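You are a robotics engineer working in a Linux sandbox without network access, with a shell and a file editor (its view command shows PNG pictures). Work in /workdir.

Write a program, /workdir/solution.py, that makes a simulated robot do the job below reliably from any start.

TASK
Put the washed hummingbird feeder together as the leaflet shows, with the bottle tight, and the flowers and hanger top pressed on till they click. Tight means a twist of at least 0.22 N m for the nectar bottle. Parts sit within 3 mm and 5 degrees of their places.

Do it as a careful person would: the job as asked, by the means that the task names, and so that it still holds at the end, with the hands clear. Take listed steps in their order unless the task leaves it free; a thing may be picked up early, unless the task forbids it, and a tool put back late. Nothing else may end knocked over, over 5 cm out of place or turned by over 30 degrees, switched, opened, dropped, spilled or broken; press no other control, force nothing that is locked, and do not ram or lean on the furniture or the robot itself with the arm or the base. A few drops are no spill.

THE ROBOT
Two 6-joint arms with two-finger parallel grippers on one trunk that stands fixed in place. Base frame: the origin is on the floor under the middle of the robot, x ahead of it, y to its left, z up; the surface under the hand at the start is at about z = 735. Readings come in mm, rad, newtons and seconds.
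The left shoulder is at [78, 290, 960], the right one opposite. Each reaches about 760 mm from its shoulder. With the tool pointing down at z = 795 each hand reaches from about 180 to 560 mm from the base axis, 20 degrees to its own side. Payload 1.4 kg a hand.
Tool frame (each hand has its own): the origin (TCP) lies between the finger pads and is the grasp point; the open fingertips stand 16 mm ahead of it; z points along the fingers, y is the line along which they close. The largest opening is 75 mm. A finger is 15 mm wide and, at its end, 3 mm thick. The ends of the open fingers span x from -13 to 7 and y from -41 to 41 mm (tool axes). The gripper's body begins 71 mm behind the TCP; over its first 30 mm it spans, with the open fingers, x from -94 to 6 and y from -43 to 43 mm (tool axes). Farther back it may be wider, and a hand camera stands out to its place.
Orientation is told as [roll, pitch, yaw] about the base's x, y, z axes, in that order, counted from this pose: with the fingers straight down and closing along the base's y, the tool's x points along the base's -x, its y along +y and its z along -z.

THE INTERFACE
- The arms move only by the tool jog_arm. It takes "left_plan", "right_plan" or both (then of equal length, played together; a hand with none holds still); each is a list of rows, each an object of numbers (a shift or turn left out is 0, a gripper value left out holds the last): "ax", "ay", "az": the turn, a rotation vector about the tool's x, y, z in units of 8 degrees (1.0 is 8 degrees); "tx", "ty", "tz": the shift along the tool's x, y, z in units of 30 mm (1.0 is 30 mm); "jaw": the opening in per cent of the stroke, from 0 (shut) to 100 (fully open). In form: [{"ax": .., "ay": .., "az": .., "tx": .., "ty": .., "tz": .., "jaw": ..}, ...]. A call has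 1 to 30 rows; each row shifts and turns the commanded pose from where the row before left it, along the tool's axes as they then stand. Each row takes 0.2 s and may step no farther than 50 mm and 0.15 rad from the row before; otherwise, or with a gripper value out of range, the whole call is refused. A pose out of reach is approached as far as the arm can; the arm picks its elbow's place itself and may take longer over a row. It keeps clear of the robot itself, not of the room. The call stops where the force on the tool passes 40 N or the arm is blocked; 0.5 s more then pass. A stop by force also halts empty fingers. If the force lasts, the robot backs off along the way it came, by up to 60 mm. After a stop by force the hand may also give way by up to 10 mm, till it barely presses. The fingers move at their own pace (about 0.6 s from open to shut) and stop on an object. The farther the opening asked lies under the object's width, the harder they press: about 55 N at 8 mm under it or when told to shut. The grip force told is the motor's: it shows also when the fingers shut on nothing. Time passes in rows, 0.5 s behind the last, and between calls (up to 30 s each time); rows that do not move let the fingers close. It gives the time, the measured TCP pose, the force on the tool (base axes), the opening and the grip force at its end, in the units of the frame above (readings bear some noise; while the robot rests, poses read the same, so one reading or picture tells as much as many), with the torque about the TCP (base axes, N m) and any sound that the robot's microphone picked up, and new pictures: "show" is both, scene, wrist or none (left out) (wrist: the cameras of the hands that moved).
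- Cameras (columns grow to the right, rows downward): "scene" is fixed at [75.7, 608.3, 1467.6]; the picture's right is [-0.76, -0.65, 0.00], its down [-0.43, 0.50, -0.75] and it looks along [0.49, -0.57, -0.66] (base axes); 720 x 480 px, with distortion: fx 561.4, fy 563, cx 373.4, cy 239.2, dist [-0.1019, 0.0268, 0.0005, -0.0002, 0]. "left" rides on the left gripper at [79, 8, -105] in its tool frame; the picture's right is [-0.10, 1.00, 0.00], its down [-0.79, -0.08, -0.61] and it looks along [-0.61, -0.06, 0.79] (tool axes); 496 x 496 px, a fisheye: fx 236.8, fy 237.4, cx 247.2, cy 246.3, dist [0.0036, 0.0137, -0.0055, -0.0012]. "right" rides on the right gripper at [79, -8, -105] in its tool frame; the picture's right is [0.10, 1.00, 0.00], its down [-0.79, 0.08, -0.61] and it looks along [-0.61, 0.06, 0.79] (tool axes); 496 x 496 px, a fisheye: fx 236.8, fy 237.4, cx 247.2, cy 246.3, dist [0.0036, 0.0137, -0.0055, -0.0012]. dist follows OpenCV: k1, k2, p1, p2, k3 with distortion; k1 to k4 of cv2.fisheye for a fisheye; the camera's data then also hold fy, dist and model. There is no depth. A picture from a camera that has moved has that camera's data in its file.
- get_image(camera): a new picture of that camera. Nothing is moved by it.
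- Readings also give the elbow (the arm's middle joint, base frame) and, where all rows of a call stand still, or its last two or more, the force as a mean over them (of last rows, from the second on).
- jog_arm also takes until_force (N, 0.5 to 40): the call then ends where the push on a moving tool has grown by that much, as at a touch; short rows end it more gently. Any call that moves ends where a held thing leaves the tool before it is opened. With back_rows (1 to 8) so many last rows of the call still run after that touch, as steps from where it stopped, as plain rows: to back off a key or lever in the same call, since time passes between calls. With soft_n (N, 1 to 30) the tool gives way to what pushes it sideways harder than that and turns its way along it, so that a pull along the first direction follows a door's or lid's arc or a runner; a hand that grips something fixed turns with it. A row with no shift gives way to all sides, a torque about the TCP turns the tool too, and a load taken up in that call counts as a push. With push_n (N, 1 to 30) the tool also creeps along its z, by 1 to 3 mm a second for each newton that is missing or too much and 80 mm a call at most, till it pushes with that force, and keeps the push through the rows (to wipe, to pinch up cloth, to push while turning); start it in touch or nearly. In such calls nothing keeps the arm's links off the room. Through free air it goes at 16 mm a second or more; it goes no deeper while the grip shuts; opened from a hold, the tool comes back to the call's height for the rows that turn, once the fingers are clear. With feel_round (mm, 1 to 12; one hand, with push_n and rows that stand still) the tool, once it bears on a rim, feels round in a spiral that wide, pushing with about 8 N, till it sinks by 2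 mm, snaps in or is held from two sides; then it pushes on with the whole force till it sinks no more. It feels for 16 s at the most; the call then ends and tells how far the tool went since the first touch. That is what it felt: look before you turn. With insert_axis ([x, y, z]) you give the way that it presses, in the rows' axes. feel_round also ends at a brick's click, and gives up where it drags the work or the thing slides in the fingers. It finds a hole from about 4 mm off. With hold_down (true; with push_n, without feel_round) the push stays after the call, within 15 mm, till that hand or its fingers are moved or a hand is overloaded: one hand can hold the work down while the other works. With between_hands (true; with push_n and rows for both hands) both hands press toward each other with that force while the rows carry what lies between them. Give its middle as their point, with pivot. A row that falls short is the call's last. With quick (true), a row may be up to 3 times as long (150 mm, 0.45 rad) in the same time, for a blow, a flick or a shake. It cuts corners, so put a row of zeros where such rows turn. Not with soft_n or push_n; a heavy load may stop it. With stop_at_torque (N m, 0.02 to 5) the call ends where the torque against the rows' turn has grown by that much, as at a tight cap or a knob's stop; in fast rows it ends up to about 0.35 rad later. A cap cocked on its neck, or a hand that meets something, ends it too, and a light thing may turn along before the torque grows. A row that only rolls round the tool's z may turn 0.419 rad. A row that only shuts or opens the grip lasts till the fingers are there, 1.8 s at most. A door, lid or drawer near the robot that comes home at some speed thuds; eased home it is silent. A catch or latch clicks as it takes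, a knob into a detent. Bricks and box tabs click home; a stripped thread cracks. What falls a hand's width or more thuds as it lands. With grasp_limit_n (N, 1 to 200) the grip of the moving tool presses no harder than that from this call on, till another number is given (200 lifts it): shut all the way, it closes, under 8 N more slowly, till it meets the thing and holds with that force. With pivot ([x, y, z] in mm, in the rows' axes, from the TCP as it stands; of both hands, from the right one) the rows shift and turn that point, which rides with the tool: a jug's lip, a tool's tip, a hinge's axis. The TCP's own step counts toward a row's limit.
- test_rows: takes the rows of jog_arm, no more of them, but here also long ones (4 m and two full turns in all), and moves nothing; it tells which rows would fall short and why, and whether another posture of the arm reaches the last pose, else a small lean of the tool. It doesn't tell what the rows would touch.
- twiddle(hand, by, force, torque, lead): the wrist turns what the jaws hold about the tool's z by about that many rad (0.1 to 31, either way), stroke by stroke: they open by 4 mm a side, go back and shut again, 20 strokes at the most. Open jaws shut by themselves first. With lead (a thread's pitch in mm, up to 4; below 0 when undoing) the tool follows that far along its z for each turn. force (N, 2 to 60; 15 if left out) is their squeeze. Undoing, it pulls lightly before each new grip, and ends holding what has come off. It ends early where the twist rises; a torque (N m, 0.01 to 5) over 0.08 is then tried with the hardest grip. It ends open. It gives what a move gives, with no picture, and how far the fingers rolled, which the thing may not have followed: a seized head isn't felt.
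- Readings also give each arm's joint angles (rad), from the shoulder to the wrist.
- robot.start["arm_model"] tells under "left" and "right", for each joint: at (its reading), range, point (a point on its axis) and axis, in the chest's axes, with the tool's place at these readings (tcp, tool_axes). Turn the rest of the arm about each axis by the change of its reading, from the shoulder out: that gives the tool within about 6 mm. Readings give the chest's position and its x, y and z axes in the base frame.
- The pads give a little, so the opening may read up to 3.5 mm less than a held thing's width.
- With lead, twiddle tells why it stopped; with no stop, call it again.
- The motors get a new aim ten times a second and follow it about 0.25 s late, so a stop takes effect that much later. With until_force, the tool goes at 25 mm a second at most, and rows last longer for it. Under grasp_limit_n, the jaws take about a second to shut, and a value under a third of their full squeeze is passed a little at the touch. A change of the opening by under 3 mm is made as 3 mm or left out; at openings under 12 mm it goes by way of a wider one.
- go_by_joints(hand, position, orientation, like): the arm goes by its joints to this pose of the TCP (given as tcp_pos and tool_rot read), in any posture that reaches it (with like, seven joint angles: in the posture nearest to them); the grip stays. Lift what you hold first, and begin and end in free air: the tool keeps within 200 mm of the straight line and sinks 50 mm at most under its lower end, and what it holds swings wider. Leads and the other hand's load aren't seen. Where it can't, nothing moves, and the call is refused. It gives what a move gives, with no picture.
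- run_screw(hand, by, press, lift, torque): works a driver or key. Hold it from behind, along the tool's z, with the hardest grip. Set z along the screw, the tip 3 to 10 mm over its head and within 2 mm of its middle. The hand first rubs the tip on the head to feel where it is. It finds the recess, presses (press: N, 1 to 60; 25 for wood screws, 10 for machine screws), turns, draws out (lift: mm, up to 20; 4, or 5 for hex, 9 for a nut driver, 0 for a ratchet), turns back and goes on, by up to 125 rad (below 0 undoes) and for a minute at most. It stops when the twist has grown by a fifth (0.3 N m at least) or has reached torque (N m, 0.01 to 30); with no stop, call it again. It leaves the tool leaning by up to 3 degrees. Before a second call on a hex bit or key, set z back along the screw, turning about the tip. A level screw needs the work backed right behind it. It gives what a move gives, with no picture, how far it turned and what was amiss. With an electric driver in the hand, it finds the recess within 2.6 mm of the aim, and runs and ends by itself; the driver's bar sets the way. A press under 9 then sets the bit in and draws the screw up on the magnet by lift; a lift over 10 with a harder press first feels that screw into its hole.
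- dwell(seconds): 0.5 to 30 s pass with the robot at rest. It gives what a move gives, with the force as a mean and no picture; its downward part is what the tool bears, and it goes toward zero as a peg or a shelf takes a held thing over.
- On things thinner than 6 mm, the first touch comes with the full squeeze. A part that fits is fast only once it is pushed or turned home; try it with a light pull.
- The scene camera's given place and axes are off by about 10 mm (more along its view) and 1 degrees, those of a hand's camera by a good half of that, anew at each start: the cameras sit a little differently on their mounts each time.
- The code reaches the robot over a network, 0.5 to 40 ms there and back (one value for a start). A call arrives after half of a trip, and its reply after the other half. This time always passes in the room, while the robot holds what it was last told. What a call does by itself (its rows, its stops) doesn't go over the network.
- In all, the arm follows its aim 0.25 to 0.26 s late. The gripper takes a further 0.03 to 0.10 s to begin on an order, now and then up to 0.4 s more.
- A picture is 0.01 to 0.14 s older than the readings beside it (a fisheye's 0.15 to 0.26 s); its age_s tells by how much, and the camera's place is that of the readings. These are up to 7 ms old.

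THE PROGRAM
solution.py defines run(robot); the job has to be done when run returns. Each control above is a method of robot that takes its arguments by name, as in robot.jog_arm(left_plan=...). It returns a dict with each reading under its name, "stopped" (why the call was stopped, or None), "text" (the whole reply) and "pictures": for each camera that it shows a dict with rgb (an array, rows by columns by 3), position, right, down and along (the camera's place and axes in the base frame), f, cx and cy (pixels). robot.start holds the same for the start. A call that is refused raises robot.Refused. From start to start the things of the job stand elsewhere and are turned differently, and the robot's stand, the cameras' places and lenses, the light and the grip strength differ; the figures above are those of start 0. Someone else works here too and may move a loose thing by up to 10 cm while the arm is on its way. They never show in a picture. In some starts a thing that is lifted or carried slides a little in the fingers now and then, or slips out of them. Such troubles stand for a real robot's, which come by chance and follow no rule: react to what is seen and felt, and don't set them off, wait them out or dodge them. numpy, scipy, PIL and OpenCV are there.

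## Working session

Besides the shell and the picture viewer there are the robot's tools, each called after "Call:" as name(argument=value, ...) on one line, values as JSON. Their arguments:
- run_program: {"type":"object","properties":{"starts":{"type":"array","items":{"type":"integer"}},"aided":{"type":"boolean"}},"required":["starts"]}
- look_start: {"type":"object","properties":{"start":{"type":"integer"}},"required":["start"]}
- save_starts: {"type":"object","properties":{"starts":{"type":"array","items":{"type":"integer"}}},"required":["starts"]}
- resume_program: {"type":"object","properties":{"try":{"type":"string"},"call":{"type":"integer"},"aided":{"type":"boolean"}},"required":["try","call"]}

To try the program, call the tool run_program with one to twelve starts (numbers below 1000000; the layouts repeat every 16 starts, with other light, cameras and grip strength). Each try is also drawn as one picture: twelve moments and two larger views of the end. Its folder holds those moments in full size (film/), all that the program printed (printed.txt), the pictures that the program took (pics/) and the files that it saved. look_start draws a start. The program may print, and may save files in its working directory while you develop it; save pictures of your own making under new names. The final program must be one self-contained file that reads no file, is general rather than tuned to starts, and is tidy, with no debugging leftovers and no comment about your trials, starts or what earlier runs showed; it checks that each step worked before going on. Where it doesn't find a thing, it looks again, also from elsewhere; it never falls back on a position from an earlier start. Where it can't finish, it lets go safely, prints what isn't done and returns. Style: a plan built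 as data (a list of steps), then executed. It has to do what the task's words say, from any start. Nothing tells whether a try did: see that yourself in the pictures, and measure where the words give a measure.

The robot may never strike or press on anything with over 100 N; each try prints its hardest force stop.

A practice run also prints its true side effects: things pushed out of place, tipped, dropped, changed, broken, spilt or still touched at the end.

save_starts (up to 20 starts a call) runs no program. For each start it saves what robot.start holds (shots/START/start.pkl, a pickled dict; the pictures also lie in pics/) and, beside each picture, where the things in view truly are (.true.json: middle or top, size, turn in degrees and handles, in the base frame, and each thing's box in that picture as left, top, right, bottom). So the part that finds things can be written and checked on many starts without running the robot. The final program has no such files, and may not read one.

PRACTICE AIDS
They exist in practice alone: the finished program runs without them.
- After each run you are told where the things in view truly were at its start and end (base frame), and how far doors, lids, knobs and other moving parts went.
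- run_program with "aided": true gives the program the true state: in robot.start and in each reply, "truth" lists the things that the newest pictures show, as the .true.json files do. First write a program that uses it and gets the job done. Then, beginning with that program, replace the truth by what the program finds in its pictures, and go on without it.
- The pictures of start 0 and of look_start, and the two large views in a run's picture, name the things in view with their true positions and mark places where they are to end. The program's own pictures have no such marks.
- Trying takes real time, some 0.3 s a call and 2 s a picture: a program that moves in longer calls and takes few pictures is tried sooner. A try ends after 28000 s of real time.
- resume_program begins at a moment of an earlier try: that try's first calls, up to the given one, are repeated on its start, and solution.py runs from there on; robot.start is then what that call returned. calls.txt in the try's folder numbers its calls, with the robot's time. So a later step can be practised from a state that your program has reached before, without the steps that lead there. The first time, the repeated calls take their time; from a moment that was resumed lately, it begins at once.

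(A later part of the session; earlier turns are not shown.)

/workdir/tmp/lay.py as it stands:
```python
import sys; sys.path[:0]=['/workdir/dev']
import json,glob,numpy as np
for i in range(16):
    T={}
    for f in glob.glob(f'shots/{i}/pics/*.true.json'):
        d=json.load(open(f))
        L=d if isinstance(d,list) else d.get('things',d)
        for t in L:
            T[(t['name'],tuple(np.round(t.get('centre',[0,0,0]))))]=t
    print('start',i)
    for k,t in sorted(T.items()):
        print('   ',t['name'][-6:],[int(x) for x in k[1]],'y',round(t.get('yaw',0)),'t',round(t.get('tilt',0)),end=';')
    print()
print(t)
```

```bash
cd /workdir && cat dev/src/d_arm.py dev/src/e_world.py dev/src/f_plan.py
```

```text
from c_vision import *  # dev
# ---------------------------------------------------------------------------
# The arms
# ---------------------------------------------------------------------------

AXES = (2, 1, 1, 1, 0, 2)
LINKS = np.array([[20.4, 0, 0], [0, 0, 264], [-59.9, 0, 245], [0.4, 0, 74.5], [0, 0, 0], [44, 0, 165.7]])
MASSES = np.array([0, 1.47, 0.98, 0.47, 0.4, 0.7])
FOREARM, STRAIGHT = norm(LINKS[2]), np.arctan2(59.9, 245)
LOWEST = np.array([-2.5, -1.53, STRAIGHT + 0.1, -1.53, -1.53, -2.05])
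HIGHEST = np.array([2.5, 2.05, 3.05, 1.53, 1.53, 2.05])
DOWN = np.diag([-1.0, 1, -1])
WIDEST = 75.0

# What parts the true arm from its readings: joint offsets, the joints' give per N m, a shift of the shoulder.
USUAL_FLAWS = np.r_[np.zeros(6), rad([0, 0.06, 0.01, 0.4, 0.5, 2.0]), np.zeros(3)]
FLAW_SPREAD = np.r_[rad([2, 1.5, 1.5, 4, 4, 4]), rad([0.01, 0.02, 0.03, 0.15, 0.5, 0.5]), 15, 15, 15]


def about(axis, a):
    """Rotations about a coordinate axis by an array of angles."""
    i, j = (axis + 1) % 3, (axis + 2) % 3
    R = np.zeros(np.shape(a) + (3, 3))
    R[..., axis, axis] = 1
    R[..., i, i] = R[..., j, j] = np.cos(a)
    R[..., j, i], R[..., i, j] = np.sin(a), -np.sin(a)
    return R


def forward(q):
    """The tool's pose from the shoulder, and the torque of the arm's weight on each joint."""
    R, p, points, axes = np.eye(3), np.zeros(q.shape[:-1] + (3,)), [], []
    for k, axis in enumerate(AXES):
        R = R @ about(axis, q[..., k])
        points.append(p)
        axes.append(R[..., axis])
        p = p + R @ LINKS[k]
    middles = [(a + b) / 2 for a, b in zip(points, points[1:])] + [p + R @ [-30, 0, -90]]
    levers = [sum(MASSES[m] * (middles[m] - points[k]) for m in range(k, 6)) for k in range(6)]
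    return frame(R, p), np.stack([(np.cross(r, -0.00981 * Z) * a).sum(-1) for r, a in zip(levers, axes)], -1)


def inverse(T):
    """Joint angles for tool poses; the elbow comes out straight where they are out of reach."""
    wrist = T[..., :3, 3] - T[..., :3, :3] @ LINKS[5]
    yaw = np.arctan2(wrist[..., 1], wrist[..., 0])
    M = about(2, -yaw) @ T[..., :3, :3]
    pitch = np.arctan2(M[..., 0, 2], M[..., 2, 2]) % (2 * np.pi)
    w = (about(2, -yaw) @ wrist[..., None])[..., 0] - about(1, pitch) @ LINKS[3] - LINKS[0]
    upper = LINKS[1, 2]
    bend = np.arccos(np.clip(((w * w).sum(-1) - upper ** 2 - FOREARM ** 2) / (2 * upper * FOREARM), -1, 1))
    lift = np.arctan2(w[..., 0], w[..., 2]) - np.arctan2(FOREARM * np.sin(bend), upper + FOREARM * np.cos(bend))
    return np.stack([yaw, lift, bend + STRAIGHT, pitch - lift - bend - STRAIGHT,
                     -np.arcsin(np.clip(M[..., 1, 2], -1, 1)), np.arctan2(M[..., 1, 0], M[..., 1, 1])], -1)


def leeway(q):
    """How far joint angles stay from their nearest limit (rad)."""
    return np.minimum(q - LOWEST, HIGHEST - q).min(-1)


def upright(azimuth, lean, roll=0.0):
    """A tool orientation: fingers leaning from straight down toward an azimuth, rolled about themselves."""
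    return about(2, azimuth) @ about(1, -lean) @ DOWN @ about(2, roll)


# The hand in the tool's frame. Finger sections: z, back face x, thickness.
FINGER = [(16, -4.3, 2.5), (6, -16.1, 4.3), (-5, -25.5, 5.7), (-20, -37.6, 10.3), (-36, -50.5, 17), (-52, -67.3, 23.2)]
TIP = 16.0


@lru_cache(None)
def make_hand(width):
    cuts = [box((back, 6 + 0.02 * (TIP - z)), (width / 2 + 0.04 * (TIP - z), width / 2 + thick), (z,)) for z, back, thick in FINGER]
    solids = [np.vstack(pair) * [1, s, 1] for pair in zip(cuts, cuts[1:]) for s in (1, -1)]
    half = max(43, width / 2 + 24)
    hand = Shape([(s, BLACK) for s in solids + [box((-94, 7), (-half, half), (-100, -62))]], step=1.0, seam=0.15)
    hand.edges = hand.edges[hand.edges["p"][:, 2] > -45]
    return hand


class Arm:
    """One arm: its readings, where its hand truly is, and its moves. Poses are the true tool's."""

    def __init__(self, robot, name):
        self.robot, self.name = robot, name
        self.side = 1 if name == "left" else -1
        self.root = np.add(robot.start["chest position"], (60, 300 * self.side, 0))
        self.flaws = USUAL_FLAWS
        self.held = None
        self.read(robot.start)
        self.mount = inv(shift(self.root) @ self.reading) @ camera_pose(robot.start["pictures"][name])

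    def read(self, reply):
        R = Rotation.from_euler("xyz", reply[self.name + "_tool_rot"]).as_matrix() @ DOWN
        self.reading = frame(R, reply[self.name + "_tcp_pos"] - self.root)
        self.q = inverse(self.reading)
        self.width = reply[self.name + "_width"]
        self.force = np.array(reply[self.name + "_ft_force"])
        self.reply = reply
        return reply

    def tool(self, q, flaws=None):
        flaws = self.flaws if flaws is None else flaws
        return shift(self.root + flaws[12:]) @ forward(q + flaws[:6] + flaws[6:12] * forward(q)[1])[0]

    def joints(self, T):
        """The readings at which the tool truly has these poses; past a limit where it cannot."""
        true = inverse(shift(-self.root - self.flaws[12:]) @ T)
        q = true - self.flaws[:6] - self.flaws[6:12] * forward(true)[1]
        q[..., 2] = np.where(true[..., 2] < LOWEST[2], STRAIGHT, q[..., 2])
        return q

    @property
    def pose(self):
        return self.tool(self.q)

    def jog(self, rows, **options):
        reply = self.read(self.robot.jog_arm(**{self.name + "_plan": rows}, **options))
        trace(self, rows, options, reply)  # dev
        return reply

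    def follow(self, path, **options):
        """Moves through joint angles, counted from where the arm is read to be."""
        poses = [self.reading, *forward(np.asarray(path))[0]]
        rows = [row(inv(a) @ b) for a, b in zip(poses, poses[1:])]
        for first in range(0, len(rows), 30):
            reply = self.jog(rows[first:first + 30], **options)
            if reply["stopped"]:
                break
        return reply

    def glide(self, goal, pace=15.0, **options):
        """Moves in a straight line, pace millimetres a row."""
        return self.follow(self.joints(line(self.pose, goal, pace)), **options)

    def settle(self, goal, within=0.8, tries=8):
        """Corrects for the joints' friction until the tool rests at the goal."""
        for _ in range(tries):
            miss = gap(self.pose, goal)
            if norm(miss * [1, 1, 0.7, 30, 30, 30]) < within:
                return True
            if self.glide(nudge(self.pose, 0.8 * miss))["stopped"]:
                break
        return False

    def jaws(self, width, **options):
        return self.jog([{"jaw": float(np.clip(100 * width / WIDEST, 0, 100))}, {}, {}], **options)

    def look(self):
        picture = self.jog([{}, {}], show="wrist")["pictures"][self.name]
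        view = View(picture, self.pose @ self.mount)
        view.screens.append((make_hand(round(self.width)), self.pose, 1.0))
        return view


def row(step):
    turned, shifted = np.degrees(rotvec(step)) / 8, step[:3, 3] / 30
    return dict(zip(("ax", "ay", "az", "tx", "ty", "tz"), map(float, (*turned, *shifted))))


def line(start, goal, pace):
    whole = gap(start, goal)
    n = int(max(norm(whole[:3]) / pace, norm(whole[3:]) / (0.006 * pace))) + 1
    return np.array([nudge(start, whole * k / n) for k in range(1, n + 1)])


def sweep(a, b):
    """Joint angles from a to b, in steps that one row can take."""
    for n in itertools.count(1):
        path = np.linspace(a, b, n + 1)
        T = forward(path)[0]
        steps = inv(T[:-1]) @ T[1:]
        if norm(steps[:, :3, 3], axis=1).max() < 35 and norm(rotvec(steps), axis=1).max() < 0.13:
            return path[1:]


def trace(*args): pass  # dev
from d_arm import *  # dev
from b_parts import *  # dev
# ---------------------------------------------------------------------------
# What is on the table, and the room that it leaves for the hands
# ---------------------------------------------------------------------------

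TABLE_TOP, MAT_TOP = 735.0, 747.0
MAT_HALF = np.array([165.0, 355.0])
LEAFLET = Solid(np.vstack([box((165, 300), (-215, 215), (-12,)), box((275, 300), (-215, 215), (310,))]))


def skin(corners, spacing):
    """Points along the edges and face diagonals of a convex body."""
    pairs = {tuple(sorted(pair)) for face in ConvexHull(corners).simplices for pair in itertools.combinations(face, 2)}
    points = np.vstack([corners, *(Shape.dots(corners[a], corners[b], spacing) for a, b in pairs)])
    return points[np.unique(np.floor(points / (0.6 * spacing)), axis=0, return_index=True)[1]]


@lru_cache(None)
def hand_skin(width):
    solids = make_hand(width).solids
    camera = box((64, 92), (-20, 20), (-125, -98))
    boom = box((0, 70), (-12, 12), (-135, -115))
    wrist = lathe([(36, -100), (36, -250)], 8, at=(-44, 0))
    return np.vstack([s.corners for s in solids] + [skin(s.corners, 3 + k) for k, s in enumerate(solids)]
                     + [camera, *(skin(s, 14) for s in (camera, boom, wrist))])


class Part:
    """A part and where it was last seen."""

    def __init__(self, kind, pose):
        self.kind, self.shape, self.pose = kind, SHAPES[kind], pose
        self.skin = np.vstack([skin(s.corners, 5) for s in self.shape.solids])

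    @property
    def middle(self):
        return apply(self.pose, self.shape.middle)

    @property
    def tilt(self):
        return angle(self.pose[:3, 2], Z)


class World:
    """The table, the mat (a frame at the middle of its top), the leaflet behind it, and the parts."""

    def __init__(self):
        self.mat = None
        self.parts = []

    def of_kind(self, kind):
        return [part for part in self.parts if part.kind == kind]

    def off_mat(self, p):
        """How far points lie beside the mat; negative over it."""
        return (abs(apply(inv(self.mat), p)[..., :2]) - MAT_HALF).max(-1)

    def ground(self, p):
        return np.where(self.off_mat(p) < 0, MAT_TOP, TABLE_TOP)

    def room(self, poses, points, ignore=(), most=25.0):
        """The least distance from the points, carried to each pose, to anything."""
        p = apply(poses, points)
        room = np.minimum(p[..., 2] - TABLE_TOP, np.maximum(self.off_mat(p) - 1, p[..., 2] - MAT_TOP))
        room = np.minimum(np.minimum(room, most), LEAFLET.distance(apply(inv(self.mat), p)))
        for part in self.parts:
            near = ((p - part.middle) ** 2).sum(-1) < (part.shape.radius + most) ** 2
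            if part not in ignore and near.any():
                room[near] = np.minimum(room[near], part.shape.distance(apply(inv(part.pose), p[near])))
        return room.min(-1)
from e_world import *  # dev
# ---------------------------------------------------------------------------
# Choosing grips and ways
# ---------------------------------------------------------------------------

# Where a part can be pinched: height of the middle, width, closing axes (None: any level one),
# how far the fingertips may pass the middle, and the cost of that pinch.
Pinch = namedtuple("Pinch", "height width axes depths cost")
PINCHES = {
    "dish": [Pinch(42, 21.8, None, (10, 14), 0)],
    "perch": [Pinch(8.5, 15.8, [Y], (3, 4.5, 6), 0), Pinch(9.5, 15.8, [X], (2, 3.5), 1.5), Pinch(7.5, 15, [Z], (3, 6), 1)],
    "cover": [Pinch(17, 38.2, None, (2, 3.5, 5), 0)],
    "flower": [Pinch(14, 28.3, None, (3, 5, 7), 0), Pinch(5, 17.8, None, (1.5, 3, 4.5), 0.5)],
    "bottle": [Pinch(100, 54, None, (10, 16), 0), Pinch(75, 54, None, (10, 16), 0.2)],
    "hanger": [Pinch(4, 54, None, (0.5, 1.5, 2.5), 0)],
}
Grips = namedtuple("Grips", "poses widths costs")
Choice = namedtuple("Choice", "cost arm grip width goal")
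SLACK = 14  # how much wider than a part the fingers open
LIFT = 30.0


def grips(part):
    """Tool poses in the part's frame."""
    up = part.pose[2, :3]
    first = np.arctan2(up[1], up[0]) + np.pi / 2
    rows = []
    for pinch in PINCHES[part.kind]:
        axes = about(2, first + rad(np.arange(0, 180, 15))) @ X if pinch.axes is None else np.array(pinch.axes)
        for y, depth in itertools.product([*axes, *-axes], pinch.depths):
            z = -Z if abs(y[2]) < 0.5 else X
            R = np.c_[np.cross(y, z), y, z] @ about(1, rad(np.arange(0, 360, 5)))
            R = R[R[:, :, 2] @ up < 0.35]
            at = np.array([1 - 0.5 * depth, 0, TIP - depth])
            cost = pinch.cost + 0.6 * (max(pinch.depths) - depth) / max(pinch.depths)
            rows += [(T, pinch.width, cost) for T in frame(R, Z * pinch.height - R @ at)]
    return Grips(*map(np.array, zip(*rows)))


def strain(arm, poses):
    """What it costs the arm to be near its limits; infinite beyond them."""
    q = arm.joints(poses)
    free = leeway(q)
    cost = 12 * np.maximum(0.35 - free, 0) + 3 * np.maximum(1.0 - q[..., 2], 0) ** 2 + 0.3 * q[..., 4] ** 2 + 0.05 * q[..., 5] ** 2
    return np.where(free > 0.03, cost, np.inf)


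def backed(poses, by=LIFT):
    """Where a hand comes from to reach these poses."""
    return shift(by * unit(Z - poses[..., :3, 2])) @ poses


def squeeze(room):
    """What it costs to have little room; infinite with none."""
    return np.where(room > 1.2, 0.25 * np.maximum(4 - room, 0) + 0.03 * np.maximum(12 - room, 0), np.inf)


def hand_room(world, poses, widths, ignore=()):
    room = np.zeros(len(poses))
    for width in np.unique(widths):
        for some in np.array_split(np.flatnonzero(widths == width), len(poses) // 100 + 1):
            room[some] = world.room(poses[some], hand_skin(int(min(width, WIDEST))), ignore, most=12)
    return room


def pick_costs(world, arm, part, options):
    poses = part.pose @ options.poses
    cost = options.costs + strain(arm, poses) + 0.3 * strain(arm, backed(poses))
    low = apply(poses, hand_skin(40)[::12])[..., 2].min(1) < TABLE_TOP - 5
    cost[low] = np.inf
    for way, slack in ((0, SLACK), (0, 5), (12, SLACK)):
        k = np.flatnonzero(cost < np.inf)
        room = hand_room(world, backed(poses[k], way), options.widths[k] + slack)
        cost[k] += squeeze(room) if (way, slack) == (0, SLACK) else np.where(room > 0.5, 0, np.inf)
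    return cost


def choose(world, arms, part, goals, extra):
    """The best arm and grip to take the part to one of the goal poses.

    extra(goal index, tool poses) is what else a pair of goal and grip costs."""
    options = grips(part)
    best = Choice(np.inf, None, None, None, None)
    for arm in arms:
        cost = pick_costs(world, arm, part, options)
        usable = np.flatnonzero(cost < np.inf)
        n, k = (a.ravel() for a in np.meshgrid(np.arange(len(goals)), usable))
        poses = goals[n] @ options.poses[k]
        total = cost[k] + extra(n, poses) + strain(arm, poses) + 0.3 * strain(arm, shift(Z * LIFT) @ poses)
        order = np.argsort(total)
        for first in range(0, len(order), 60):
            some = order[first:first + 60]
            some = some[total[some] < best.cost]
            if not len(some):
                break
            total[some] += squeeze(hand_room(world, poses[some], options.widths[k[some]] + SLACK, [part]))
            j = some[np.argmin(total[some])]
            if total[j] < best.cost:
                best = Choice(total[j], arm, options.poses[k[j]], options.widths[k[j]], goals[n[j]])
    return best


def route(world, arm, goal):
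    """Joint angles that take the hand, and what it holds, to the goal clear of everything."""
    start, end = arm.pose, arm.joints(goal)
    points, ignore = hand_skin(round(arm.width)), []
    if arm.held:
        points, ignore = np.vstack([points, apply(inv(start) @ arm.held.pose, arm.held.skin)]), [arm.held]
    ends = world.room(np.array([start, goal]), points, ignore)
    best, most = None, -np.inf
    for rise, pull in ((0, 0), (30, 0), (30, 20), (70, 10), (70, 50), (130, 30), (130, 90), (190, 120)):
        stops = [arm.joints(shift(Z * rise + pull * unit((arm.root - T[:3, 3]) * [1, 1, 0])) @ T) for T in (start, goal) if rise]
        stops = [arm.q, *(q for q in stops if leeway(q) > 0.03), end]
        path = np.vstack([sweep(a, b) for a, b in zip(stops, stops[1:])])
        poses = arm.tool(np.vstack([(np.vstack([arm.q, path[:-1]]) + path) / 2, path]))
        far = [norm(gap(T, poses) * [1, 1, 1, 100, 100, 100], axis=1) for T in (start, goal)]
        need = np.minimum(np.minimum(ends[0] + 0.2 * far[0], ends[1] + 0.2 * far[1]) - 3, 20)
        spare = (world.room(poses, points, ignore) - need).min()
        if spare > most:
            best, most = path, spare
        if spare > 0:
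            break
    return best if most > -8 else None
```

```bash
cd /workdir && cat dev/lab.py dev/dbg.py dev/dimfit.py
```

```text
"""Development helpers for experiments on the real modules."""
import sys; sys.path[:0]=['/workdir/dev/src','/workdir/dev']
import pickle, dbg, d_arm
from e_world import *
np.set_printoptions(linewidth=220,suppress=True,precision=2)
CALLS=[0]; VERBOSE=[False]
def extra(r): return {k:v for k,v in r.items() if not k.startswith(('left_','right_','chest','left joints','right joints')) and k not in('text','t','stopped','pictures','truth','arm_model')}
def trace(arm,rows,options,r):
    CALLS[0]+=1; h=arm.name
    if VERBOSE[0] or r['stopped'] or extra(r) or set(options)-{'show'}:
        print(f"  [{CALLS[0]}] t={r['t']} {h} n={len(rows)} {options} p={arm.pose[:3,3].round(1)} F={r[h+'_ft_force']} M={r[h+'_moment']} w={r[h+'_width']} g={r[h+'_grip_force']} stop={r['stopped']} {extra(r)}")
d_arm.trace=trace
def deg(g): return np.r_[g[:3],np.degrees(g[3:])]
N=[0]
def sketch(view,items,label=''):
    im=dbg.draw(view,items,size=(600,600),label=f'{N[0]} '+label,pad=30); cv2.imwrite(f'v{N[0]:03d}.png',im)
    pickle.dump(dict(rgb=view.rgb,pose=view.pose,items=[(k,it[1]) for it in items for k in SHAPES if SHAPES[k] is it[0]],hand=view.screens[0][1] if view.screens else None,label=label),open(f'v{N[0]:03d}.pkl','wb')); N[0]+=1
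def truth(r,kind): return [t for t in r['truth'] if dbg.KIND.get(t['name'])==kind]
def best_fit(views,shape,pose,cov,n):
    rng=np.random.default_rng(0)
    return max((fit_shape(views,shape,pose,cov,start=nudge(pose,rng.multivariate_normal(np.zeros(6),cov)*(k>0))) for k in range(n)),key=lambda f:f.score)
def lever(c):
    B=np.eye(6); B[:3,3:]=np.array([[0,-c[2],c[1]],[c[2],0,-c[0]],[-c[1],c[0],0]]); return B
def find_mount(arm,view):
    B=lever(arm.mount[:3,3]); view.pose=arm.mount; keep=view.screens; view.screens=[]
    F=best_fit([view],make_hand(75),np.eye(4),B@spread(5,.5)@B.T,6); view.screens=keep
    arm.mount=inv(F.pose)@arm.mount; print('mount',arm.name,round(F.score,2),deg(gap(np.eye(4),F.pose)))
def calibrate(arm,obs,dish):
    q=np.array([o[0] for o in obs]); rel=np.array([o[1] for o in obs]); m0=arm.mount
    ms=np.r_[.7,.7,.7,rad([.3,.3,.3])]
    def res(x):
        cam=arm.tool(q,USUAL_FLAWS+x[:15]*FLAW_SPREAD)@nudge(np.eye(4),x[15:]*ms)@m0
        return np.r_[(gap(dish,cam@rel)/np.r_[1,1,1,rad([.3,.3,.3])]).ravel(),x]
    s=least_squares(res,np.zeros(21),loss='soft_l1'); x=s.x
    arm.flaws=USUAL_FLAWS+x[:15]*FLAW_SPREAD; arm.mount=nudge(np.eye(4),x[15:]*ms)@m0
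    print('cal',arm.name,len(obs),s.fun[:-21].reshape(-1,6).std(0),np.degrees(arm.flaws[:12]),arm.flaws[12:],x[15:])
def viewpoints(arm,target,dist):
    az,lean,roll=np.meshgrid(rad(np.arange(-90,91,15)),rad(np.arange(0,70,10)),rad(np.arange(-180,180,20)),indexing='ij')
    R=upright(az.ravel(),lean.ravel(),roll.ravel())
    sight=apply(arm.mount,dist*unit(np.array([0,-.45,1])))
    T=frame(R,target-R@sight); q=arm.joints(T); ok=leeway(q)>.2
    return T[ok],q[ok]
def goto(arm,T): 
    q=arm.joints(T); assert leeway(q)>0,(T,q); return arm.follow(sweep(arm.q,q))
HOME={'left':frame(DOWN,(260,420,970)),'right':frame(DOWN,(260,-420,970))}
def cal_round(arm,dish,n=9):
    T,q=map(np.concatenate,zip(*[viewpoints(arm,dish[:3,3],d) for d in (260,330)]))
    P=apply(T,hand_skin(75)); C=T@arm.mount
    ok=(P[...,2].min(1)>890)&(P[...,0].max(1)<700)&((P[...,1]*arm.side).min(1)>-250)&(unit(C[:,:3,3]-dish[:3,3])[:,2]>.6); q=q[ok]
    pick=[int(np.argmin(norm(q-np.median(q,0),axis=1)))]
    while len(pick)<n: pick.append(int(np.argmax(norm((q[:,None]-q[pick])*[2,1.5,1.5,1.5,1.5,.7],axis=2).min(1))))
    todo=pick[1:]; order=pick[:1]
    while todo: k=min(todo,key=lambda k:norm(q[k]-q[order[-1]])); todo.remove(k); order.append(k)
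    obs=[]
    for k in order:
        path=sweep(arm.q,q[k]); lo=apply(arm.tool(path),hand_skin(75))[...,2].min()
        if lo<880: arm.follow(sweep(arm.q,q[pick[0]])); path=sweep(arm.q,q[k]); print('via',lo,apply(arm.tool(path),hand_skin(75))[...,2].min())
        arm.follow(path); v=arm.look()
        if not obs: find_mount(arm,v); v.pose=arm.pose@arm.mount
        F=best_fit([v],SHAPES['dish'],dish,spread(12,4) if len(obs)<3 else spread(6,2),12 if len(obs)<3 else 5)
        print('  view',round(F.score,2),F.count,deg(gap(dish,F.pose)))
        if F.score>.35:
            obs.append((arm.q,inv(v.pose)@F.pose)); m=arm.mount; calibrate(arm,obs,dish)
            if k!=order[-1]: arm.mount=m
    arm.follow(sweep(arm.q,q[pick[0]])); goto(arm,HOME[arm.name])
def load(robot,path):
    st=pickle.load(open(path,'rb')); first=pickle.load(open('/workdir/shots/0/start.pkl','rb'))
    keep=robot.start; robot.start={**first,**keep,'pictures':first['pictures']}
    arms={h:Arm(robot,h) for h in ('left','right')}
    for h,a in arms.items(): a.flaws,a.mount=st['cal'][h]
    return st,arms
from f_plan import *
def true_world(st,yc):
    w=World(); w.mat=shift(567,yc,747)
    w.parts=[Part(dbg.KIND[t['name']],dbg.truepose(t)) for t in st['truth'] if t['name'] in dbg.KIND]
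    return w
def describe(c):
    if c.arm is None: return 'none'
    T=c.goal@c.grip; return f'{c.cost:.2f} {c.arm.name} w{c.width} goal {c.goal[:3,3]} lean {angle(T[:3,2],-Z):.0f} q {c.arm.joints(T)} grip {c.grip[:3,3]}'
STIFF=np.array([80,80,80,10,10,10.])
def jac(q):
    T=forward(q)[0]; return (gap(T,forward(q+1e-5*np.eye(6))[0])/1e-5).T*np.r_[[1e-3]*3,[1]*3][:,None]
def travel(w,arm,T):
    path=route(w,arm,T); assert path is not None
    arm.follow(path); arm.settle(T,2,3)
    if arm.held: arm.held.pose=arm.pose@arm.inhand
def observe(w,arm,part,cov,view=None,n=3,label=''):
    v=view or arm.look(); base=v.screens[:1]
    v.screens=base+[(p.shape,p.pose,0.5) for p in w.parts if p is not part and norm(p.middle-part.middle)<200]
    F=best_fit([v],part.shape,part.pose,cov,n); print('   see',part.kind,label,round(F.score,2),F.count,deg(gap(part.pose,F.pose)))
    sketch(v,[(part.shape,F.pose)],part.kind+' '+label); v.screens=base
    if F.score>.3: part.pose=F.pose
    return v
def take(w,c,part,**kw):
    arm=c.arm; arm.jaws(min(75,c.width+SLACK)); travel(w,arm,backed(part.pose@c.grip))
    observe(w,arm,part,spread((4,4,4),(1,1,5)),n=5,label='before')
    G=part.pose@c.grip; arm.glide(backed(G,6)); arm.settle(backed(G,6),1.5,3); arm.glide(G,4); ok=arm.settle(G,.9)
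    print('   at grasp',ok,deg(gap(G,arm.pose)),arm.force)
    arm.jaws(0,**kw); print('   closed',arm.width,arm.reply[arm.name+'_grip_force'],deg(gap(G,arm.pose)),arm.force)
    arm.held=part; arm.inhand=inv(c.grip)
def in_hand(w,arm,view=None):
    part=arm.held; part.pose=arm.pose@arm.inhand
    v=observe(w,arm,part,spread((1.5,.5,1.5),(1,3,1),arm.pose),view,label='held'); arm.inhand=inv(arm.pose)@part.pose; return v
def release(arm,width):
    arm.held.pose=arm.pose@arm.inhand; arm.held=None; arm.jaws(min(75,width)); arm.glide(backed(arm.pose),8)
def save(w,arms,st):
    pickle.dump(dict(cal={h:(a.flaws,a.mount) for h,a in arms.items()},truth=st['truth'],world=w,held={h:(a.held,getattr(a,'inhand',None)) for h,a in arms.items()}),open('state.pkl','wb'))
def restore(robot,run):
    st,arms=load(robot,f'/workdir/runs/{run}/state.pkl'); w=st['world']
    for p in w.parts: p.shape=SHAPES[p.kind]
    for h,a in arms.items(): a.held,a.inhand=st['held'][h]
    return st,arms,w
def creep(arm,G,steps,pace=1.5,verbose=True,stall=6):
    """descend along the vertical through G with lateral closed loop; returns height above G"""
    debt=0
    for k in range(steps):
        P=arm.pose; m=gap(P,G); step=np.r_[.8*m[:2],-pace,.6*m[3:]]
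        arm.glide(nudge(P,step)); sank=P[2,3]-arm.pose[2,3]; debt+=pace-sank
        if verbose: print('     ',k,deg(gap(G,arm.pose)),arm.force,round(debt,1))
        if debt>stall or arm.pose[2,3]<G[2,3]+1: break
    return arm.pose[2,3]-G[2,3]
def sag(arm,F,point=None):
    """joint offsets that make the arm press with force F (on the work) at the TCP"""
    J=jac(arm.q); r=np.zeros(3) if point is None else (point-arm.pose[:3,3])/1000
    return J.T@np.r_[F,np.cross(r,F)]/STIFF
def tell(r,*kinds):
    print('      truth',[(k,t['centre'],t['yaw'],t['tilt']) for k in kinds for t in truth(r,k)])
import sys; sys.path[:0]=['/workdir/dev/src','/workdir/dev']
import numpy as np, cv2, pickle, glob
def draw(view,items,scale=4,box=None,pad=15,size=None,label=''):
    """items: (shape,pose[,colour]); returns BGR crop with outlines"""
    from c_vision import Outline
    outs=[(Outline(view,it[0],it[1],2000),it[2] if len(it)>2 else (255,0,255)) for it in items]
    if box is None:
        uv=np.vstack([o.uv for o,_ in outs]+[np.zeros((0,2))])
        if len(uv)==0: uv=np.array([[0,0],[495,495.]])
        box=np.r_[np.maximum(uv.min(0)-pad,0),np.minimum(uv.max(0)+pad,np.array(view.rgb.shape[1::-1]))].astype(int)
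    if size: scale=min(size[0]/(box[2]-box[0]),size[1]/(box[3]-box[1]))
    im=cv2.resize(view.rgb[box[1]:box[3],box[0]:box[2],::-1],None,fx=scale,fy=scale,interpolation=cv2.INTER_CUBIC)
    for o,c in outs:
        for u in o.uv:
            cv2.circle(im,tuple(np.rint(((u-box[:2]+.5)*scale-.5)*16).astype(int).tolist()),14,c,-1,cv2.LINE_AA,4)
    cv2.putText(im,label,(3,14),0,0.5,(0,0,0),3); cv2.putText(im,label,(3,14),0,0.5,(0,255,255),1)
    return im
def grid(ims,cols,out='/workdir/tmp/v.png'):
    h=max(i.shape[0] for i in ims); w=max(i.shape[1] for i in ims)
    ims=[np.pad(i,((0,h-i.shape[0]),(0,w-i.shape[1]),(0,0))) for i in ims]
    while len(ims)%cols: ims.append(np.zeros_like(ims[0]))
    cv2.imwrite(out,np.vstack([np.hstack(ims[i:i+cols]) for i in range(0,len(ims),cols)]))
def campose(p):
    T=np.eye(4); R=np.array([p['right'],p['down'],p['along']]).T; u,_,v=np.linalg.svd(R); T[:3,:3]=u@v; T[:3,3]=p['position']; return T
KIND={'nectar dish':'dish','feeder cover':'cover','perch':'perch','feeding flower':'flower','nectar bottle':'bottle','hanger top':'hanger'}
def truepose(t):
    from a_geom import shift,turn,Z,X,rad
    from b_parts import SHAPES
    return shift(t['centre'])@turn(Z*rad(t['yaw']))@turn(X*rad(t['tilt']))@shift(-SHAPES[KIND[t['name']]].middle)
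def compose(items):
    """one Shape from placed shapes"""
    import copy
    from a_geom import Shape,Solid,apply
    s=Shape.__new__(Shape); s.solids=[]; s.colours=[]; E=[]
    for sh,T in items:
        s.solids+=[Solid(apply(T,x.corners)) for x in sh.solids]; s.colours+=sh.colours
        e=sh.edges.copy(); e['p']=apply(T,e['p'])
        for k in ('along','n1','n2'): e[k]=e[k]@T[:3,:3].T
        E.append(e)
    s.edges=np.concatenate(E); return s
from dbg import *
from c_vision import *
from scipy.spatial import cKDTree
def dimfit(f,D,obs,fixed=(),iters=6,blur0=1.5,sig=2.0,verbose=True):
    """obs: list of [view,pose,cov]; refines dims D and poses"""
    rng=np.random.default_rng(0)
    D={k:v+(0 if k in fixed else rng.normal()*1e-2) for k,v in D.items()}; keys=[k for k in D if k not in fixed]; D0=dict(D)
    for it in range(iters):
        sh=f(D); key=lambda s:np.c_[s.edges['p'],(s.edges['n1']+s.edges['n2'])]
        dP=[]
        for k in keys:
            s2=f({**D,k:D[k]+1e-4}); d,j=cKDTree(key(s2)).query(key(sh))
            dP.append(np.where((d<2e-3)[:,None],(s2.edges['p'][j]-sh.edges['p'])/1e-4,0))
        dP=np.stack(dP,-1); n=len(keys)
        A=np.eye(n)/sig**2; b=-np.array([D[k]-D0[k] for k in keys])/sig**2; blur=max(.6,blur0*.75**it); sc=[]
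        for ob in obs:
            v,T,cov=ob[:3]
            F=fit_shape([v],sh,T,cov,start=ob[3] if len(ob)>3 else None,search=False); ob[3:]=[F.pose]; sc.append(F.score)
            o=Outline(v,sh,F.pose,1500); off=np.arange(-5,5.1,.5); place,mass=find_peaks(o.evidence(off),off)
            like=mass*np.exp(-.5*(place/blur/1.5)**2); best=like.argmax(1); r=np.arange(len(best)); w=like[r,best]; t=place[r,best]
            Jd=np.einsum('ni,ij,njk->nk',o.J[:,:3],F.pose[:3,:3],dP[o.index]); W=np.linalg.inv(cov)
            w=w/.49; App=(o.J.T*w)@o.J+W; Apd=(o.J.T*w)@Jd; bp=(o.J.T*w)@t-W@gap(T,F.pose)
            A+=(Jd.T*w)@Jd-Apd.T@np.linalg.solve(App,Apd); b+=(Jd.T*w)@t-Apd.T@np.linalg.solve(App,bp)
        s=np.linalg.solve(A,b)
        for k,x in zip(keys,s): D[k]+=x
    sd=np.sqrt(np.diag(np.linalg.inv(A)))
    if verbose: print('scores',np.round(sc,2)); print({k:f'{D[k]:.2f}~{x:.2f}' for k,x in zip(keys,sd)})
    return D
def multi(v,sh,T,cov,n=12,seed=0):
    rng=np.random.default_rng(seed)
    fs=[fit_shape([v],sh,T,cov,start=nudge(T,rng.multivariate_normal(np.zeros(6),cov)*(k>0))) for k in range(n)]
    return max(fs,key=lambda f:f.score)
```

```bash
cd /workdir && python tmp/lay.py; cat tmp/mat.py; ls shots/0 shots/0/* ; cat shots/0/pics/*scene*.true.json | head -60
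```

```text
start 0
     cover [640, 235, 758] y -90 t 0;    flower [391, -262, 743] y -143 t 0;    flower [477, -289, 755] y 21 t 0;    flower [498, -393, 743] y 173 t 0;    flower [515, -201, 755] y -163 t 0;    flower [517, -337, 755] y -179 t 0;    flower [601, -395, 743] y 34 t 0;    er top [602, -273, 769] y -9 t 0;    bottle [655, -200, 814] y -90 t 0;    r dish [613, -9, 773] y 98 t 0;    perch [353, -66, 742] y 100 t 0;    perch [366, 256, 742] y -111 t 0;    perch [431, 265, 754] y -18 t 0;    perch [498, 375, 747] y -30 t 20;    perch [518, 305, 754] y 180 t 0;    perch [577, 127, 754] y -78 t 0;
start 1
     cover [648, 397, 758] y -160 t 0;    flower [369, -189, 743] y -149 t 0;    flower [447, -282, 755] y 13 t 0;    flower [506, -193, 755] y 175 t 0;    flower [511, -377, 743] y 40 t 180;    flower [558, -153, 755] y -58 t 0;    flower [576, -208, 755] y 80 t 0;    er top [613, -275, 769] y -72 t 0;    bottle [655, -150, 814] y -90 t 0;    r dish [618, 23, 773] y -177 t 0;    perch [353, 289, 742] y 50 t 0;    perch [373, 84, 742] y -49 t 0;    perch [445, 342, 754] y 98 t 0;    perch [486, 254, 754] y -132 t 0;    perch [518, 355, 754] y 180 t 0;    perch [599, 184, 754] y -84 t 0;
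start 2
     cover [640, 285, 758] y -90 t 0;    flower [394, -201, 744] y -140 t 7;    flower [418, -303, 755] y -1 t 0;    flower [433, -352, 743] y -143 t 0;    flower [500, -82, 755] y -121 t 0;    flower [536, -302, 755] y 20 t 0;    flower [548, -221, 755] y -18 t 0;    er top [634, -330, 766] y -168 t 24;    bottle [631, -115, 774] y 108 t 90;    r dish [637, 108, 773] y 89 t 0;    perch [377, 227, 742] y -160 t 0;    perch [389, 315, 747] y -90 t 22;    perch [431, 381, 754] y 89 t 0;    perch [481, 162, 754] y 80 t 0;    perch [509, 328, 754] y 166 t 0;    perch [592, 416, 747] y 11 t 20;
start 3
     cover [640, 185, 758] y -90 t 0;    flower [388, -330, 743] y -174 t 0;    flower [500, -326, 755] y 136 t 0;    flower [505, -471, 743] y 78 t 180;    flower [505, -210, 755] y -53 t 0;    flower [551, -327, 755] y -9 t 0;    flower [575, -417, 755] y -85 t 0;    er top [672, -443, 763] y 167 t 15;    bottle [585, -198, 774] y -97 t 89;    r dish [600, -60, 773] y -90 t 0;    perch [432, 242, 754] y -107 t 0;    perch [444, 69, 754] y -120 t 0;    perch [451, 139, 754] y -107 t 0;    perch [514, 255, 754] y -141 t 0;    perch [529, 63, 754] y 179 t 0;    perch [573, 328, 742] y 71 t 0;
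start 4
     cover [640, 413, 758] y -167 t 0;    flower [365, -245, 743] y -152 t 0;    flower [423, -295, 743] y 68 t 0;    flower [481, -33, 755] y 2 t 0;    flower [520, -291, 743] y 153 t 0;    flower [573, -298, 743] y -95 t 0;    flower [752, -182, 743] y 145 t 0;    er top [606, -127, 769] y -35 t 0;    bottle [700, -109, 774] y -83 t 90;    r dish [634, 47, 773] y 4 t 0;    perch [386, 327, 742] y 118 t 0;    perch [397, -34, 749] y 87 t 20;    perch [452, 331, 754] y 80 t 0;    perch [459, 420, 754] y 162 t 0;    perch [519, 411, 754] y 76 t 0;    perch [546, 219, 754] y 157 t 0;
start 5
     cover [640, 285, 758] y -90 t 0;    flower [373, -239, 743] y -148 t 0;    flower [409, -170, 755] y -56 t 0;    flower [484, -209, 755] y -56 t 0;    flower [538, -100, 755] y -100 t 0;    flower [548, -254, 755] y 139 t 0;    flower [612, -348, 743] y -150 t 0;    er top [678, -337, 764] y -65 t 18;    bottle [701, -148, 774] y -139 t 90;    r dish [600, 40, 773] y -90 t 0;    perch [368, 299, 742] y 10 t 0;    perch [374, 3, 742] y 46 t 0;    perch [433, 259, 754] y -174 t 0;    perch [454, 379, 754] y -59 t 0;    perch [518, 205, 754] y -180 t 0;    perch [518, 355, 754] y 180 t 0;
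start 6
     cover [640, 285, 758] y -90 t 0;    flower [349, -261, 743] y -69 t 180;    flower [373, -187, 743] y -49 t 180;    flower [416, -353, 743] y 93 t 0;    flower [479, -194, 755] y -154 t 0;    flower [502, -290, 755] y -91 t 0;    flower [538, -130, 755] y -99 t 0;    er top [687, -265, 769] y 26 t 0;    bottle [680, -142, 774] y 144 t 90;    r dish [608, 10, 773] y 3 t 0;    perch [362, 37, 742] y 151 t 0;    perch [375, 318, 742] y 61 t 0;    perch [446, 355, 754] y -180 t 0;    perch [512, 206, 754] y -7 t 0;    perch [514, 350, 754] y -99 t 0;    perch [649, 395, 754] y 113 t 0;
start 7
     cover [681, 318, 757] y 12 t 6;    flower [350, -264, 743] y -101 t 0;    flower [388, -349, 743] y -102 t 0;    flower [461, -107, 755] y 5 t 0;    flower [544, -380, 746] y 94 t 65;    flower [696, -396, 743] y 127 t 0;    flower [779, -284, 743] y -138 t 180;    er top [612, -308, 769] y -162 t 0;    bottle [596, -190, 774] y 90 t 90;    r dish [600, -10, 773] y -90 t 0;    perch [357, 326, 742] y 165 t 0;    perch [388, 130, 749] y -178 t 20;    perch [448, 255, 754] y 88 t 0;    perch [449, 315, 754] y -93 t 0;    perch [518, 155, 754] y 180 t 0;    perch [547, 368, 749] y 135 t 20;
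start 8
     cover [640, 285, 758] y -90 t 0;    flower [406, -313, 755] y 143 t 0;    flower [448, -209, 755] y -83 t 0;    flower [489, -349, 743] y 173 t 0;    flower [501, -116, 755] y -172 t 0;    flower [580, -192, 755] y -96 t 0;    flower [721, -229, 755] y -84 t 0;    er top [596, -329, 767] y -146 t 26;    bottle [658, -95, 774] y -64 t 90;    r dish [600, 40, 773] y -90 t 0;    perch [387, 274, 749] y -86 t 90;    perch [393, 80, 751] y 131 t 19;    perch [429, 428, 742] y -44 t 0;    perch [444, 357, 754] y -120 t 0;    perch [508, 175, 754] y -150 t 0;    perch [518, 355, 754] y 180 t 0;
start 9
     cover [640, 235, 758] y -90 t 0;    flower [407, -294, 755] y 70 t 0;    flower [419, -405, 743] y 132 t 0;    flower [489, -413, 743] y -126 t 0;    flower [522, -137, 755] y 24 t 0;    flower [578, -415, 743] y -112 t 180;    flower [713, -233, 755] y 162 t 0;    er top [697, -334, 769] y 112 t 0;    bottle [619, -212, 774] y -46 t 90;    r dish [600, -10, 773] y -90 t 0;    perch [349, 221, 742] y -91 t 0;    perch [387, -127, 747] y 90 t 21;    perch [446, 305, 754] y 180 t 0;    perch [491, 176, 754] y 83 t 0;    perch [518, 305, 754] y 180 t 0;    perch [537, 396, 742] y 52 t 0;
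start 10
     cover [655, 474, 758] y 111 t 0;    flower [368, -74, 743] y 45 t 0;    flower [369, -143, 743] y 109 t 0;    flower [389, -269, 743] y 65 t 180;    flower [462, 2, 755] y -98 t 0;    flower [505, -257, 743] y -162 t 0;    flower [519, -89, 755] y -174 t 0;    er top [686, -212, 769] y 172 t 0;    bottle [592, -11, 774] y -23 t 90;    r dish [600, 140, 773] y -90 t 0;    perch [357, 488, 742] y -20 t 0;    perch [378, 375, 747] y -51 t 20;    perch [388, 303, 749] y 160 t 21;    perch [446, 455, 754] y 180 t 0;    perch [487, 265, 754] y -166 t 0;    perch [518, 455, 754] y 180 t 0;
start 11
     cover [640, 235, 758] y -90 t 0;    flower [358, -305, 743] y -78 t 0;    flower [389, -238, 743] y 123 t 0;    flower [451, 99, 755] y -5 t 0;    flower [517, -226, 755] y -143 t 0;    flower [546, -418, 743] y -151 t 0;    flower [569, -169, 755] y -88 t 0;    er top [684, -295, 769] y -139 t 0;    bottle [587, -316, 774] y 166 t 90;    r dish [624, -41, 773] y -173 t 0;    perch [383, 303, 748] y -26 t 17;    perch [401, -139, 754] y 29 t 36;    perch [446, 305, 754] y 180 t 0;    perch [518, 305, 754] y 180 t 0;    perch [564, 368, 748] y -141 t 20;    perch [590, 124, 754] y -96 t 0;
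start 12
     cover [640, 335, 758] y -90 t 0;    flower [370, -193, 743] y 88 t 0;    flower [433, -286, 743] y -44 t 0;    flower [464, -225, 755] y 180 t 0;    flower [465, -177, 755] y 174 t 0;    flower [546, -282, 744] y -162 t 3;    flower [565, -81, 755] y 19 t 0;    er top [692, -188, 769] y -42 t 0;    bottle [685, -91, 774] y 28 t 90;    r dish [597, 52, 773] y -170 t 0;    perch [386, 213, 749] y -26 t 18;    perch [421, 425, 754] y -1 t 0;    perch [486, 321, 754] y -168 t 0;    perch [491, 377, 754] y -176 t 0;    perch [528, 474, 742] y 148 t 0;    perch [536, 222, 754] y 157 t 0;
start 13
     cover [639, 397, 758] y -168 t 0;    flower [376, -163, 743] y -97 t 0;    flower [452, -74, 755] y -79 t 0;    flower [455, -318, 743] y 129 t 180;    flower [510, -119, 755] y -83 t 0;    flower [573, -300, 743] y 52 t 0;    flower [780, -211, 743] y -36 t 180;    er top [591, -223, 769] y 75 t 0;    bottle [601, -52, 774] y -158 t 90;    r dish [646, 109, 773] y -89 t 0;    perch [358, 428, 742] y -38 t 0;    perch [395, 163, 751] y 105 t 23;    perch [455, 425, 754] y 58 t 0;    perch [518, 330, 754] y 180 t 0;    perch [518, 405, 754] y -180 t 0;    perch [575, 259, 754] y 132 t 0;
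start 14
     cover [676, 413, 758] y -179 t 6;    flower [388, -266, 743] y 179 t 0;    flower [394, -115, 746] y 69 t 63;    flower [471, -46, 755] y -16 t 0;    flower [530, -259, 755] y -134 t 0;    flower [551, -163, 755] y -176 t 0;    flower [715, -189, 755] y 79 t 0;    er top [635, -229, 769] y -35 t 0;    bottle [590, -96, 774] y 35 t 90;    r dish [600, 90, 773] y -90 t 0;    perch [358, 275, 742] y -134 t 0;    perch [446, 330, 754] y -180 t 0;    perch [446, 405, 754] y -180 t 0;    perch [502, 433, 754] y -3 t 0;    perch [518, 330, 754] y -180 t 0;    perch [581, 230, 754] y -166 t 0;
start 15
     cover [640, 285, 758] y -90 t 0;    flower [358, -282, 743] y 127 t 180;    flower [400, -333, 743] y -170 t 1;    flower [457, -96, 755] y -11 t 0;    flower [518, -144, 755] y -39 t 0;    flower [567, -374, 743] y 10 t 180;    flower [750, -239, 743] y 105 t 0;    er top [662, -289, 769] y 70 t 0;    bottle [609, -152, 774] y 35 t 90;    r dish [600, 40, 773] y -90 t 0;    perch [369, 295, 742] y -52 t 0;    perch [446, 155, 754] y 110 t 0;    perch [446, 355, 754] y -180 t 0;    perch [495, 293, 754] y 48 t 0;    perch [509, 419, 749] y 80 t 19;    perch [521, 204, 754] y 33 t 0;
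{'name': 'perch', 'centre': [521.0, 204.0, 754.0], 'size': [40.0, 38.0, 15.0], 'yaw': 33.0, 'tilt': 0, 'foot_top_z': [747.0, 762.0]}
import sys; sys.path[:0]=['/workdir/dev']
from dimfit import *
ims=[]
for run,ids in (('006_start9',None),('006_start14',None)):
    O=[o for o in pickle.load(open(f'tmp/cal_{run}.pkl','rb')) if o['score']>.45]
    xs=np.arange(150,950,1.5); ys=np.arange(650,-650,-1.5); P=np.stack(np.meshgrid(xs,ys,indexing='ij'),-1)[::-1]; P=np.concatenate([P,np.full(P.shape[:2]+(1,),747.)],-1)
    st=[]
    for o in O[::2]:
        d=pickle.load(open(o['f'],'rb')); v=View(d['pictures'][o['h']],o['true2']); uv=v.project(P)
        im=v.sample(v.rgb,uv).astype(np.float32); im[~(v.inside(uv)&((uv[...,1]<235)|(abs(uv[...,0]-248)>170)))]=np.nan; st.append(im)
    m=np.nan_to_num(np.nanmedian(st,0)).astype(np.uint8)[...,::-1].copy()
    for x in range(200,950,100): cv2.putText(m,str(x),(0,int((948.5-x)/1.5)),0,.4,(0,0,255)); cv2.line(m,(0,int((948.5-x)/1.5)),(30,int((948.5-x)/1.5)),(0,0,255))
    for y in range(-600,650,100): cv2.putText(m,str(y),(int((650-y)/1.5),520),0,.4,(0,0,255)); cv2.line(m,(int((650-y)/1.5),520),(int((650-y)/1.5),533),(0,0,255))
    hsv=cv2.cvtColor(m,cv2.COLOR_BGR2HSV); g=(hsv[...,1]<40)&(hsv[...,2]>100)
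    rows=np.flatnonzero(g[:,200:650].mean(1)>.5); cols=np.flatnonzero(g[200:350].mean(0)>.5); print(948.5-rows.max()*1.5,650-cols.min()*1.5,650-cols.max()*1.5)
    ims.append(m)
grid(ims,1)
shots/0/start.pkl

shots/0:
pics
start.pkl

shots/0/pics:
000_left.json
000_left.png
000_left.true.json
000_right.json
000_right.png
000_right.true.json
000_scene.json
000_scene.png
000_scene.true.json
{"time_s": 0.0, "things": [{"name": "nectar dish", "centre": [613.0, -9.0, 773.0], "size": [180.0, 164.0, 53.0], "yaw": 98.0, "tilt": 0, "foot_top_z": [747.0, 800.0], "box": [333, 210, 421, 273]}, {"name": "feeder cover", "centre": [640.0, 235.0, 758.0], "size": [138.0, 159.0, 22.0], "yaw": -90.0, "tilt": 0, "foot_top_z": [747.0, 769.0], "box": [229, 272, 320, 343]}, {"name": "perch", "centre": [518.0, 305.0, 754.0], "size": [40.0, 38.0, 15.0], "yaw": 180.0, "tilt": 0, "foot_top_z": [747.0, 762.0], "box": [281, 355, 311, 385]}, {"name": "perch", "centre": [366.0, 256.0, 742.0], "size": [40.0, 38.0, 15.0], "yaw": -111.0, "tilt": 0, "foot_top_z": [735.0, 750.0], "box": [375, 394, 408, 420]}, {"name": "perch", "centre": [577.0, 127.0, 754.0], "size": [40.0, 38.0, 15.0], "yaw": -78.0, "tilt": 0, "foot_top_z": [747.0, 762.0], "box": [334, 278, 359, 299]}, {"name": "perch", "centre": [431.0, 265.0, 754.0], "size": [40.0, 38.0, 15.0], "yaw": -18.0, "tilt": 0, "foot_top_z": [747.0, 762.0], "box": [335, 370, 364, 398]}, {"name": "perch", "centre": [498.0, 375.0, 747.0], "size": [40.0, 38.0, 15.0], "yaw": -30.0, "tilt": 20, "foot_top_z": [731.0, 762.0], "box": [256, 392, 280, 424]}, {"name": "perch", "centre": [353.0, -66.0, 742.0], "size": [40.0, 38.0, 15.0], "yaw": 100.0, "tilt": 0, "foot_top_z": [735.0, 750.0], "box": [497, 281, 520, 305]}, {"name": "feeding flower", "centre": [515.0, -201.0,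 755.0], "size": [28.0, 29.0, 16.0], "yaw": -163.0, "tilt": 0, "foot_top_z": [747.0, 763.0]}, {"name": "feeding flower", "centre": [477.0, -289.0, 755.0], "size": [28.0, 29.0, 16.0], "yaw": 21.0, "tilt": 0, "foot_top_z": [747.0, 763.0], "box": [511, 195, 523, 202]}, {"name": "feeding flower", "centre": [498.0, -393.0, 743.0], "size": [28.0, 29.0, 16.0], "yaw": 173.0, "tilt": 0, "foot_top_z": [735.0, 751.0], "box": [524, 175, 537, 186]}, {"name": "feeding flower", "centre": [601.0, -395.0, 743.0], "size": [28.0, 29.0, 16.0], "yaw": 34.0, "tilt": 0, "foot_top_z": [735.0, 751.0]}, {"name": "feeding flower", "centre": [391.0, -262.0, 743.0], "size": [28.0, 29.0, 16.0], "yaw": -143.0, "tilt": 0, "foot_top_z": [735.0, 752.0], "box": [538, 225, 550, 235]}, {"name": "feeding flower", "centre": [517.0, -337.0, 755.0], "size": [28.0, 29.0, 16.0], "yaw": -179.0, "tilt": 0, "foot_top_z": [747.0, 763.0], "box": [504, 178, 518, 190]}, {"name": "nectar bottle", "centre": [655.0, -200.0, 814.0], "size": [54.0, 54.0, 134.0], "yaw": -90.0, "tilt": 0, "foot_top_z": [747.0, 881.0], "box": [411, 136, 439, 197]}, {"name": "hanger top", "centre": [602.0, -273.0, 769.0], "size": [54.0, 54.0, 43.0], "yaw": -9.0, "tilt": 0, "foot_top_z": [747.0, 790.0]}]}
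```

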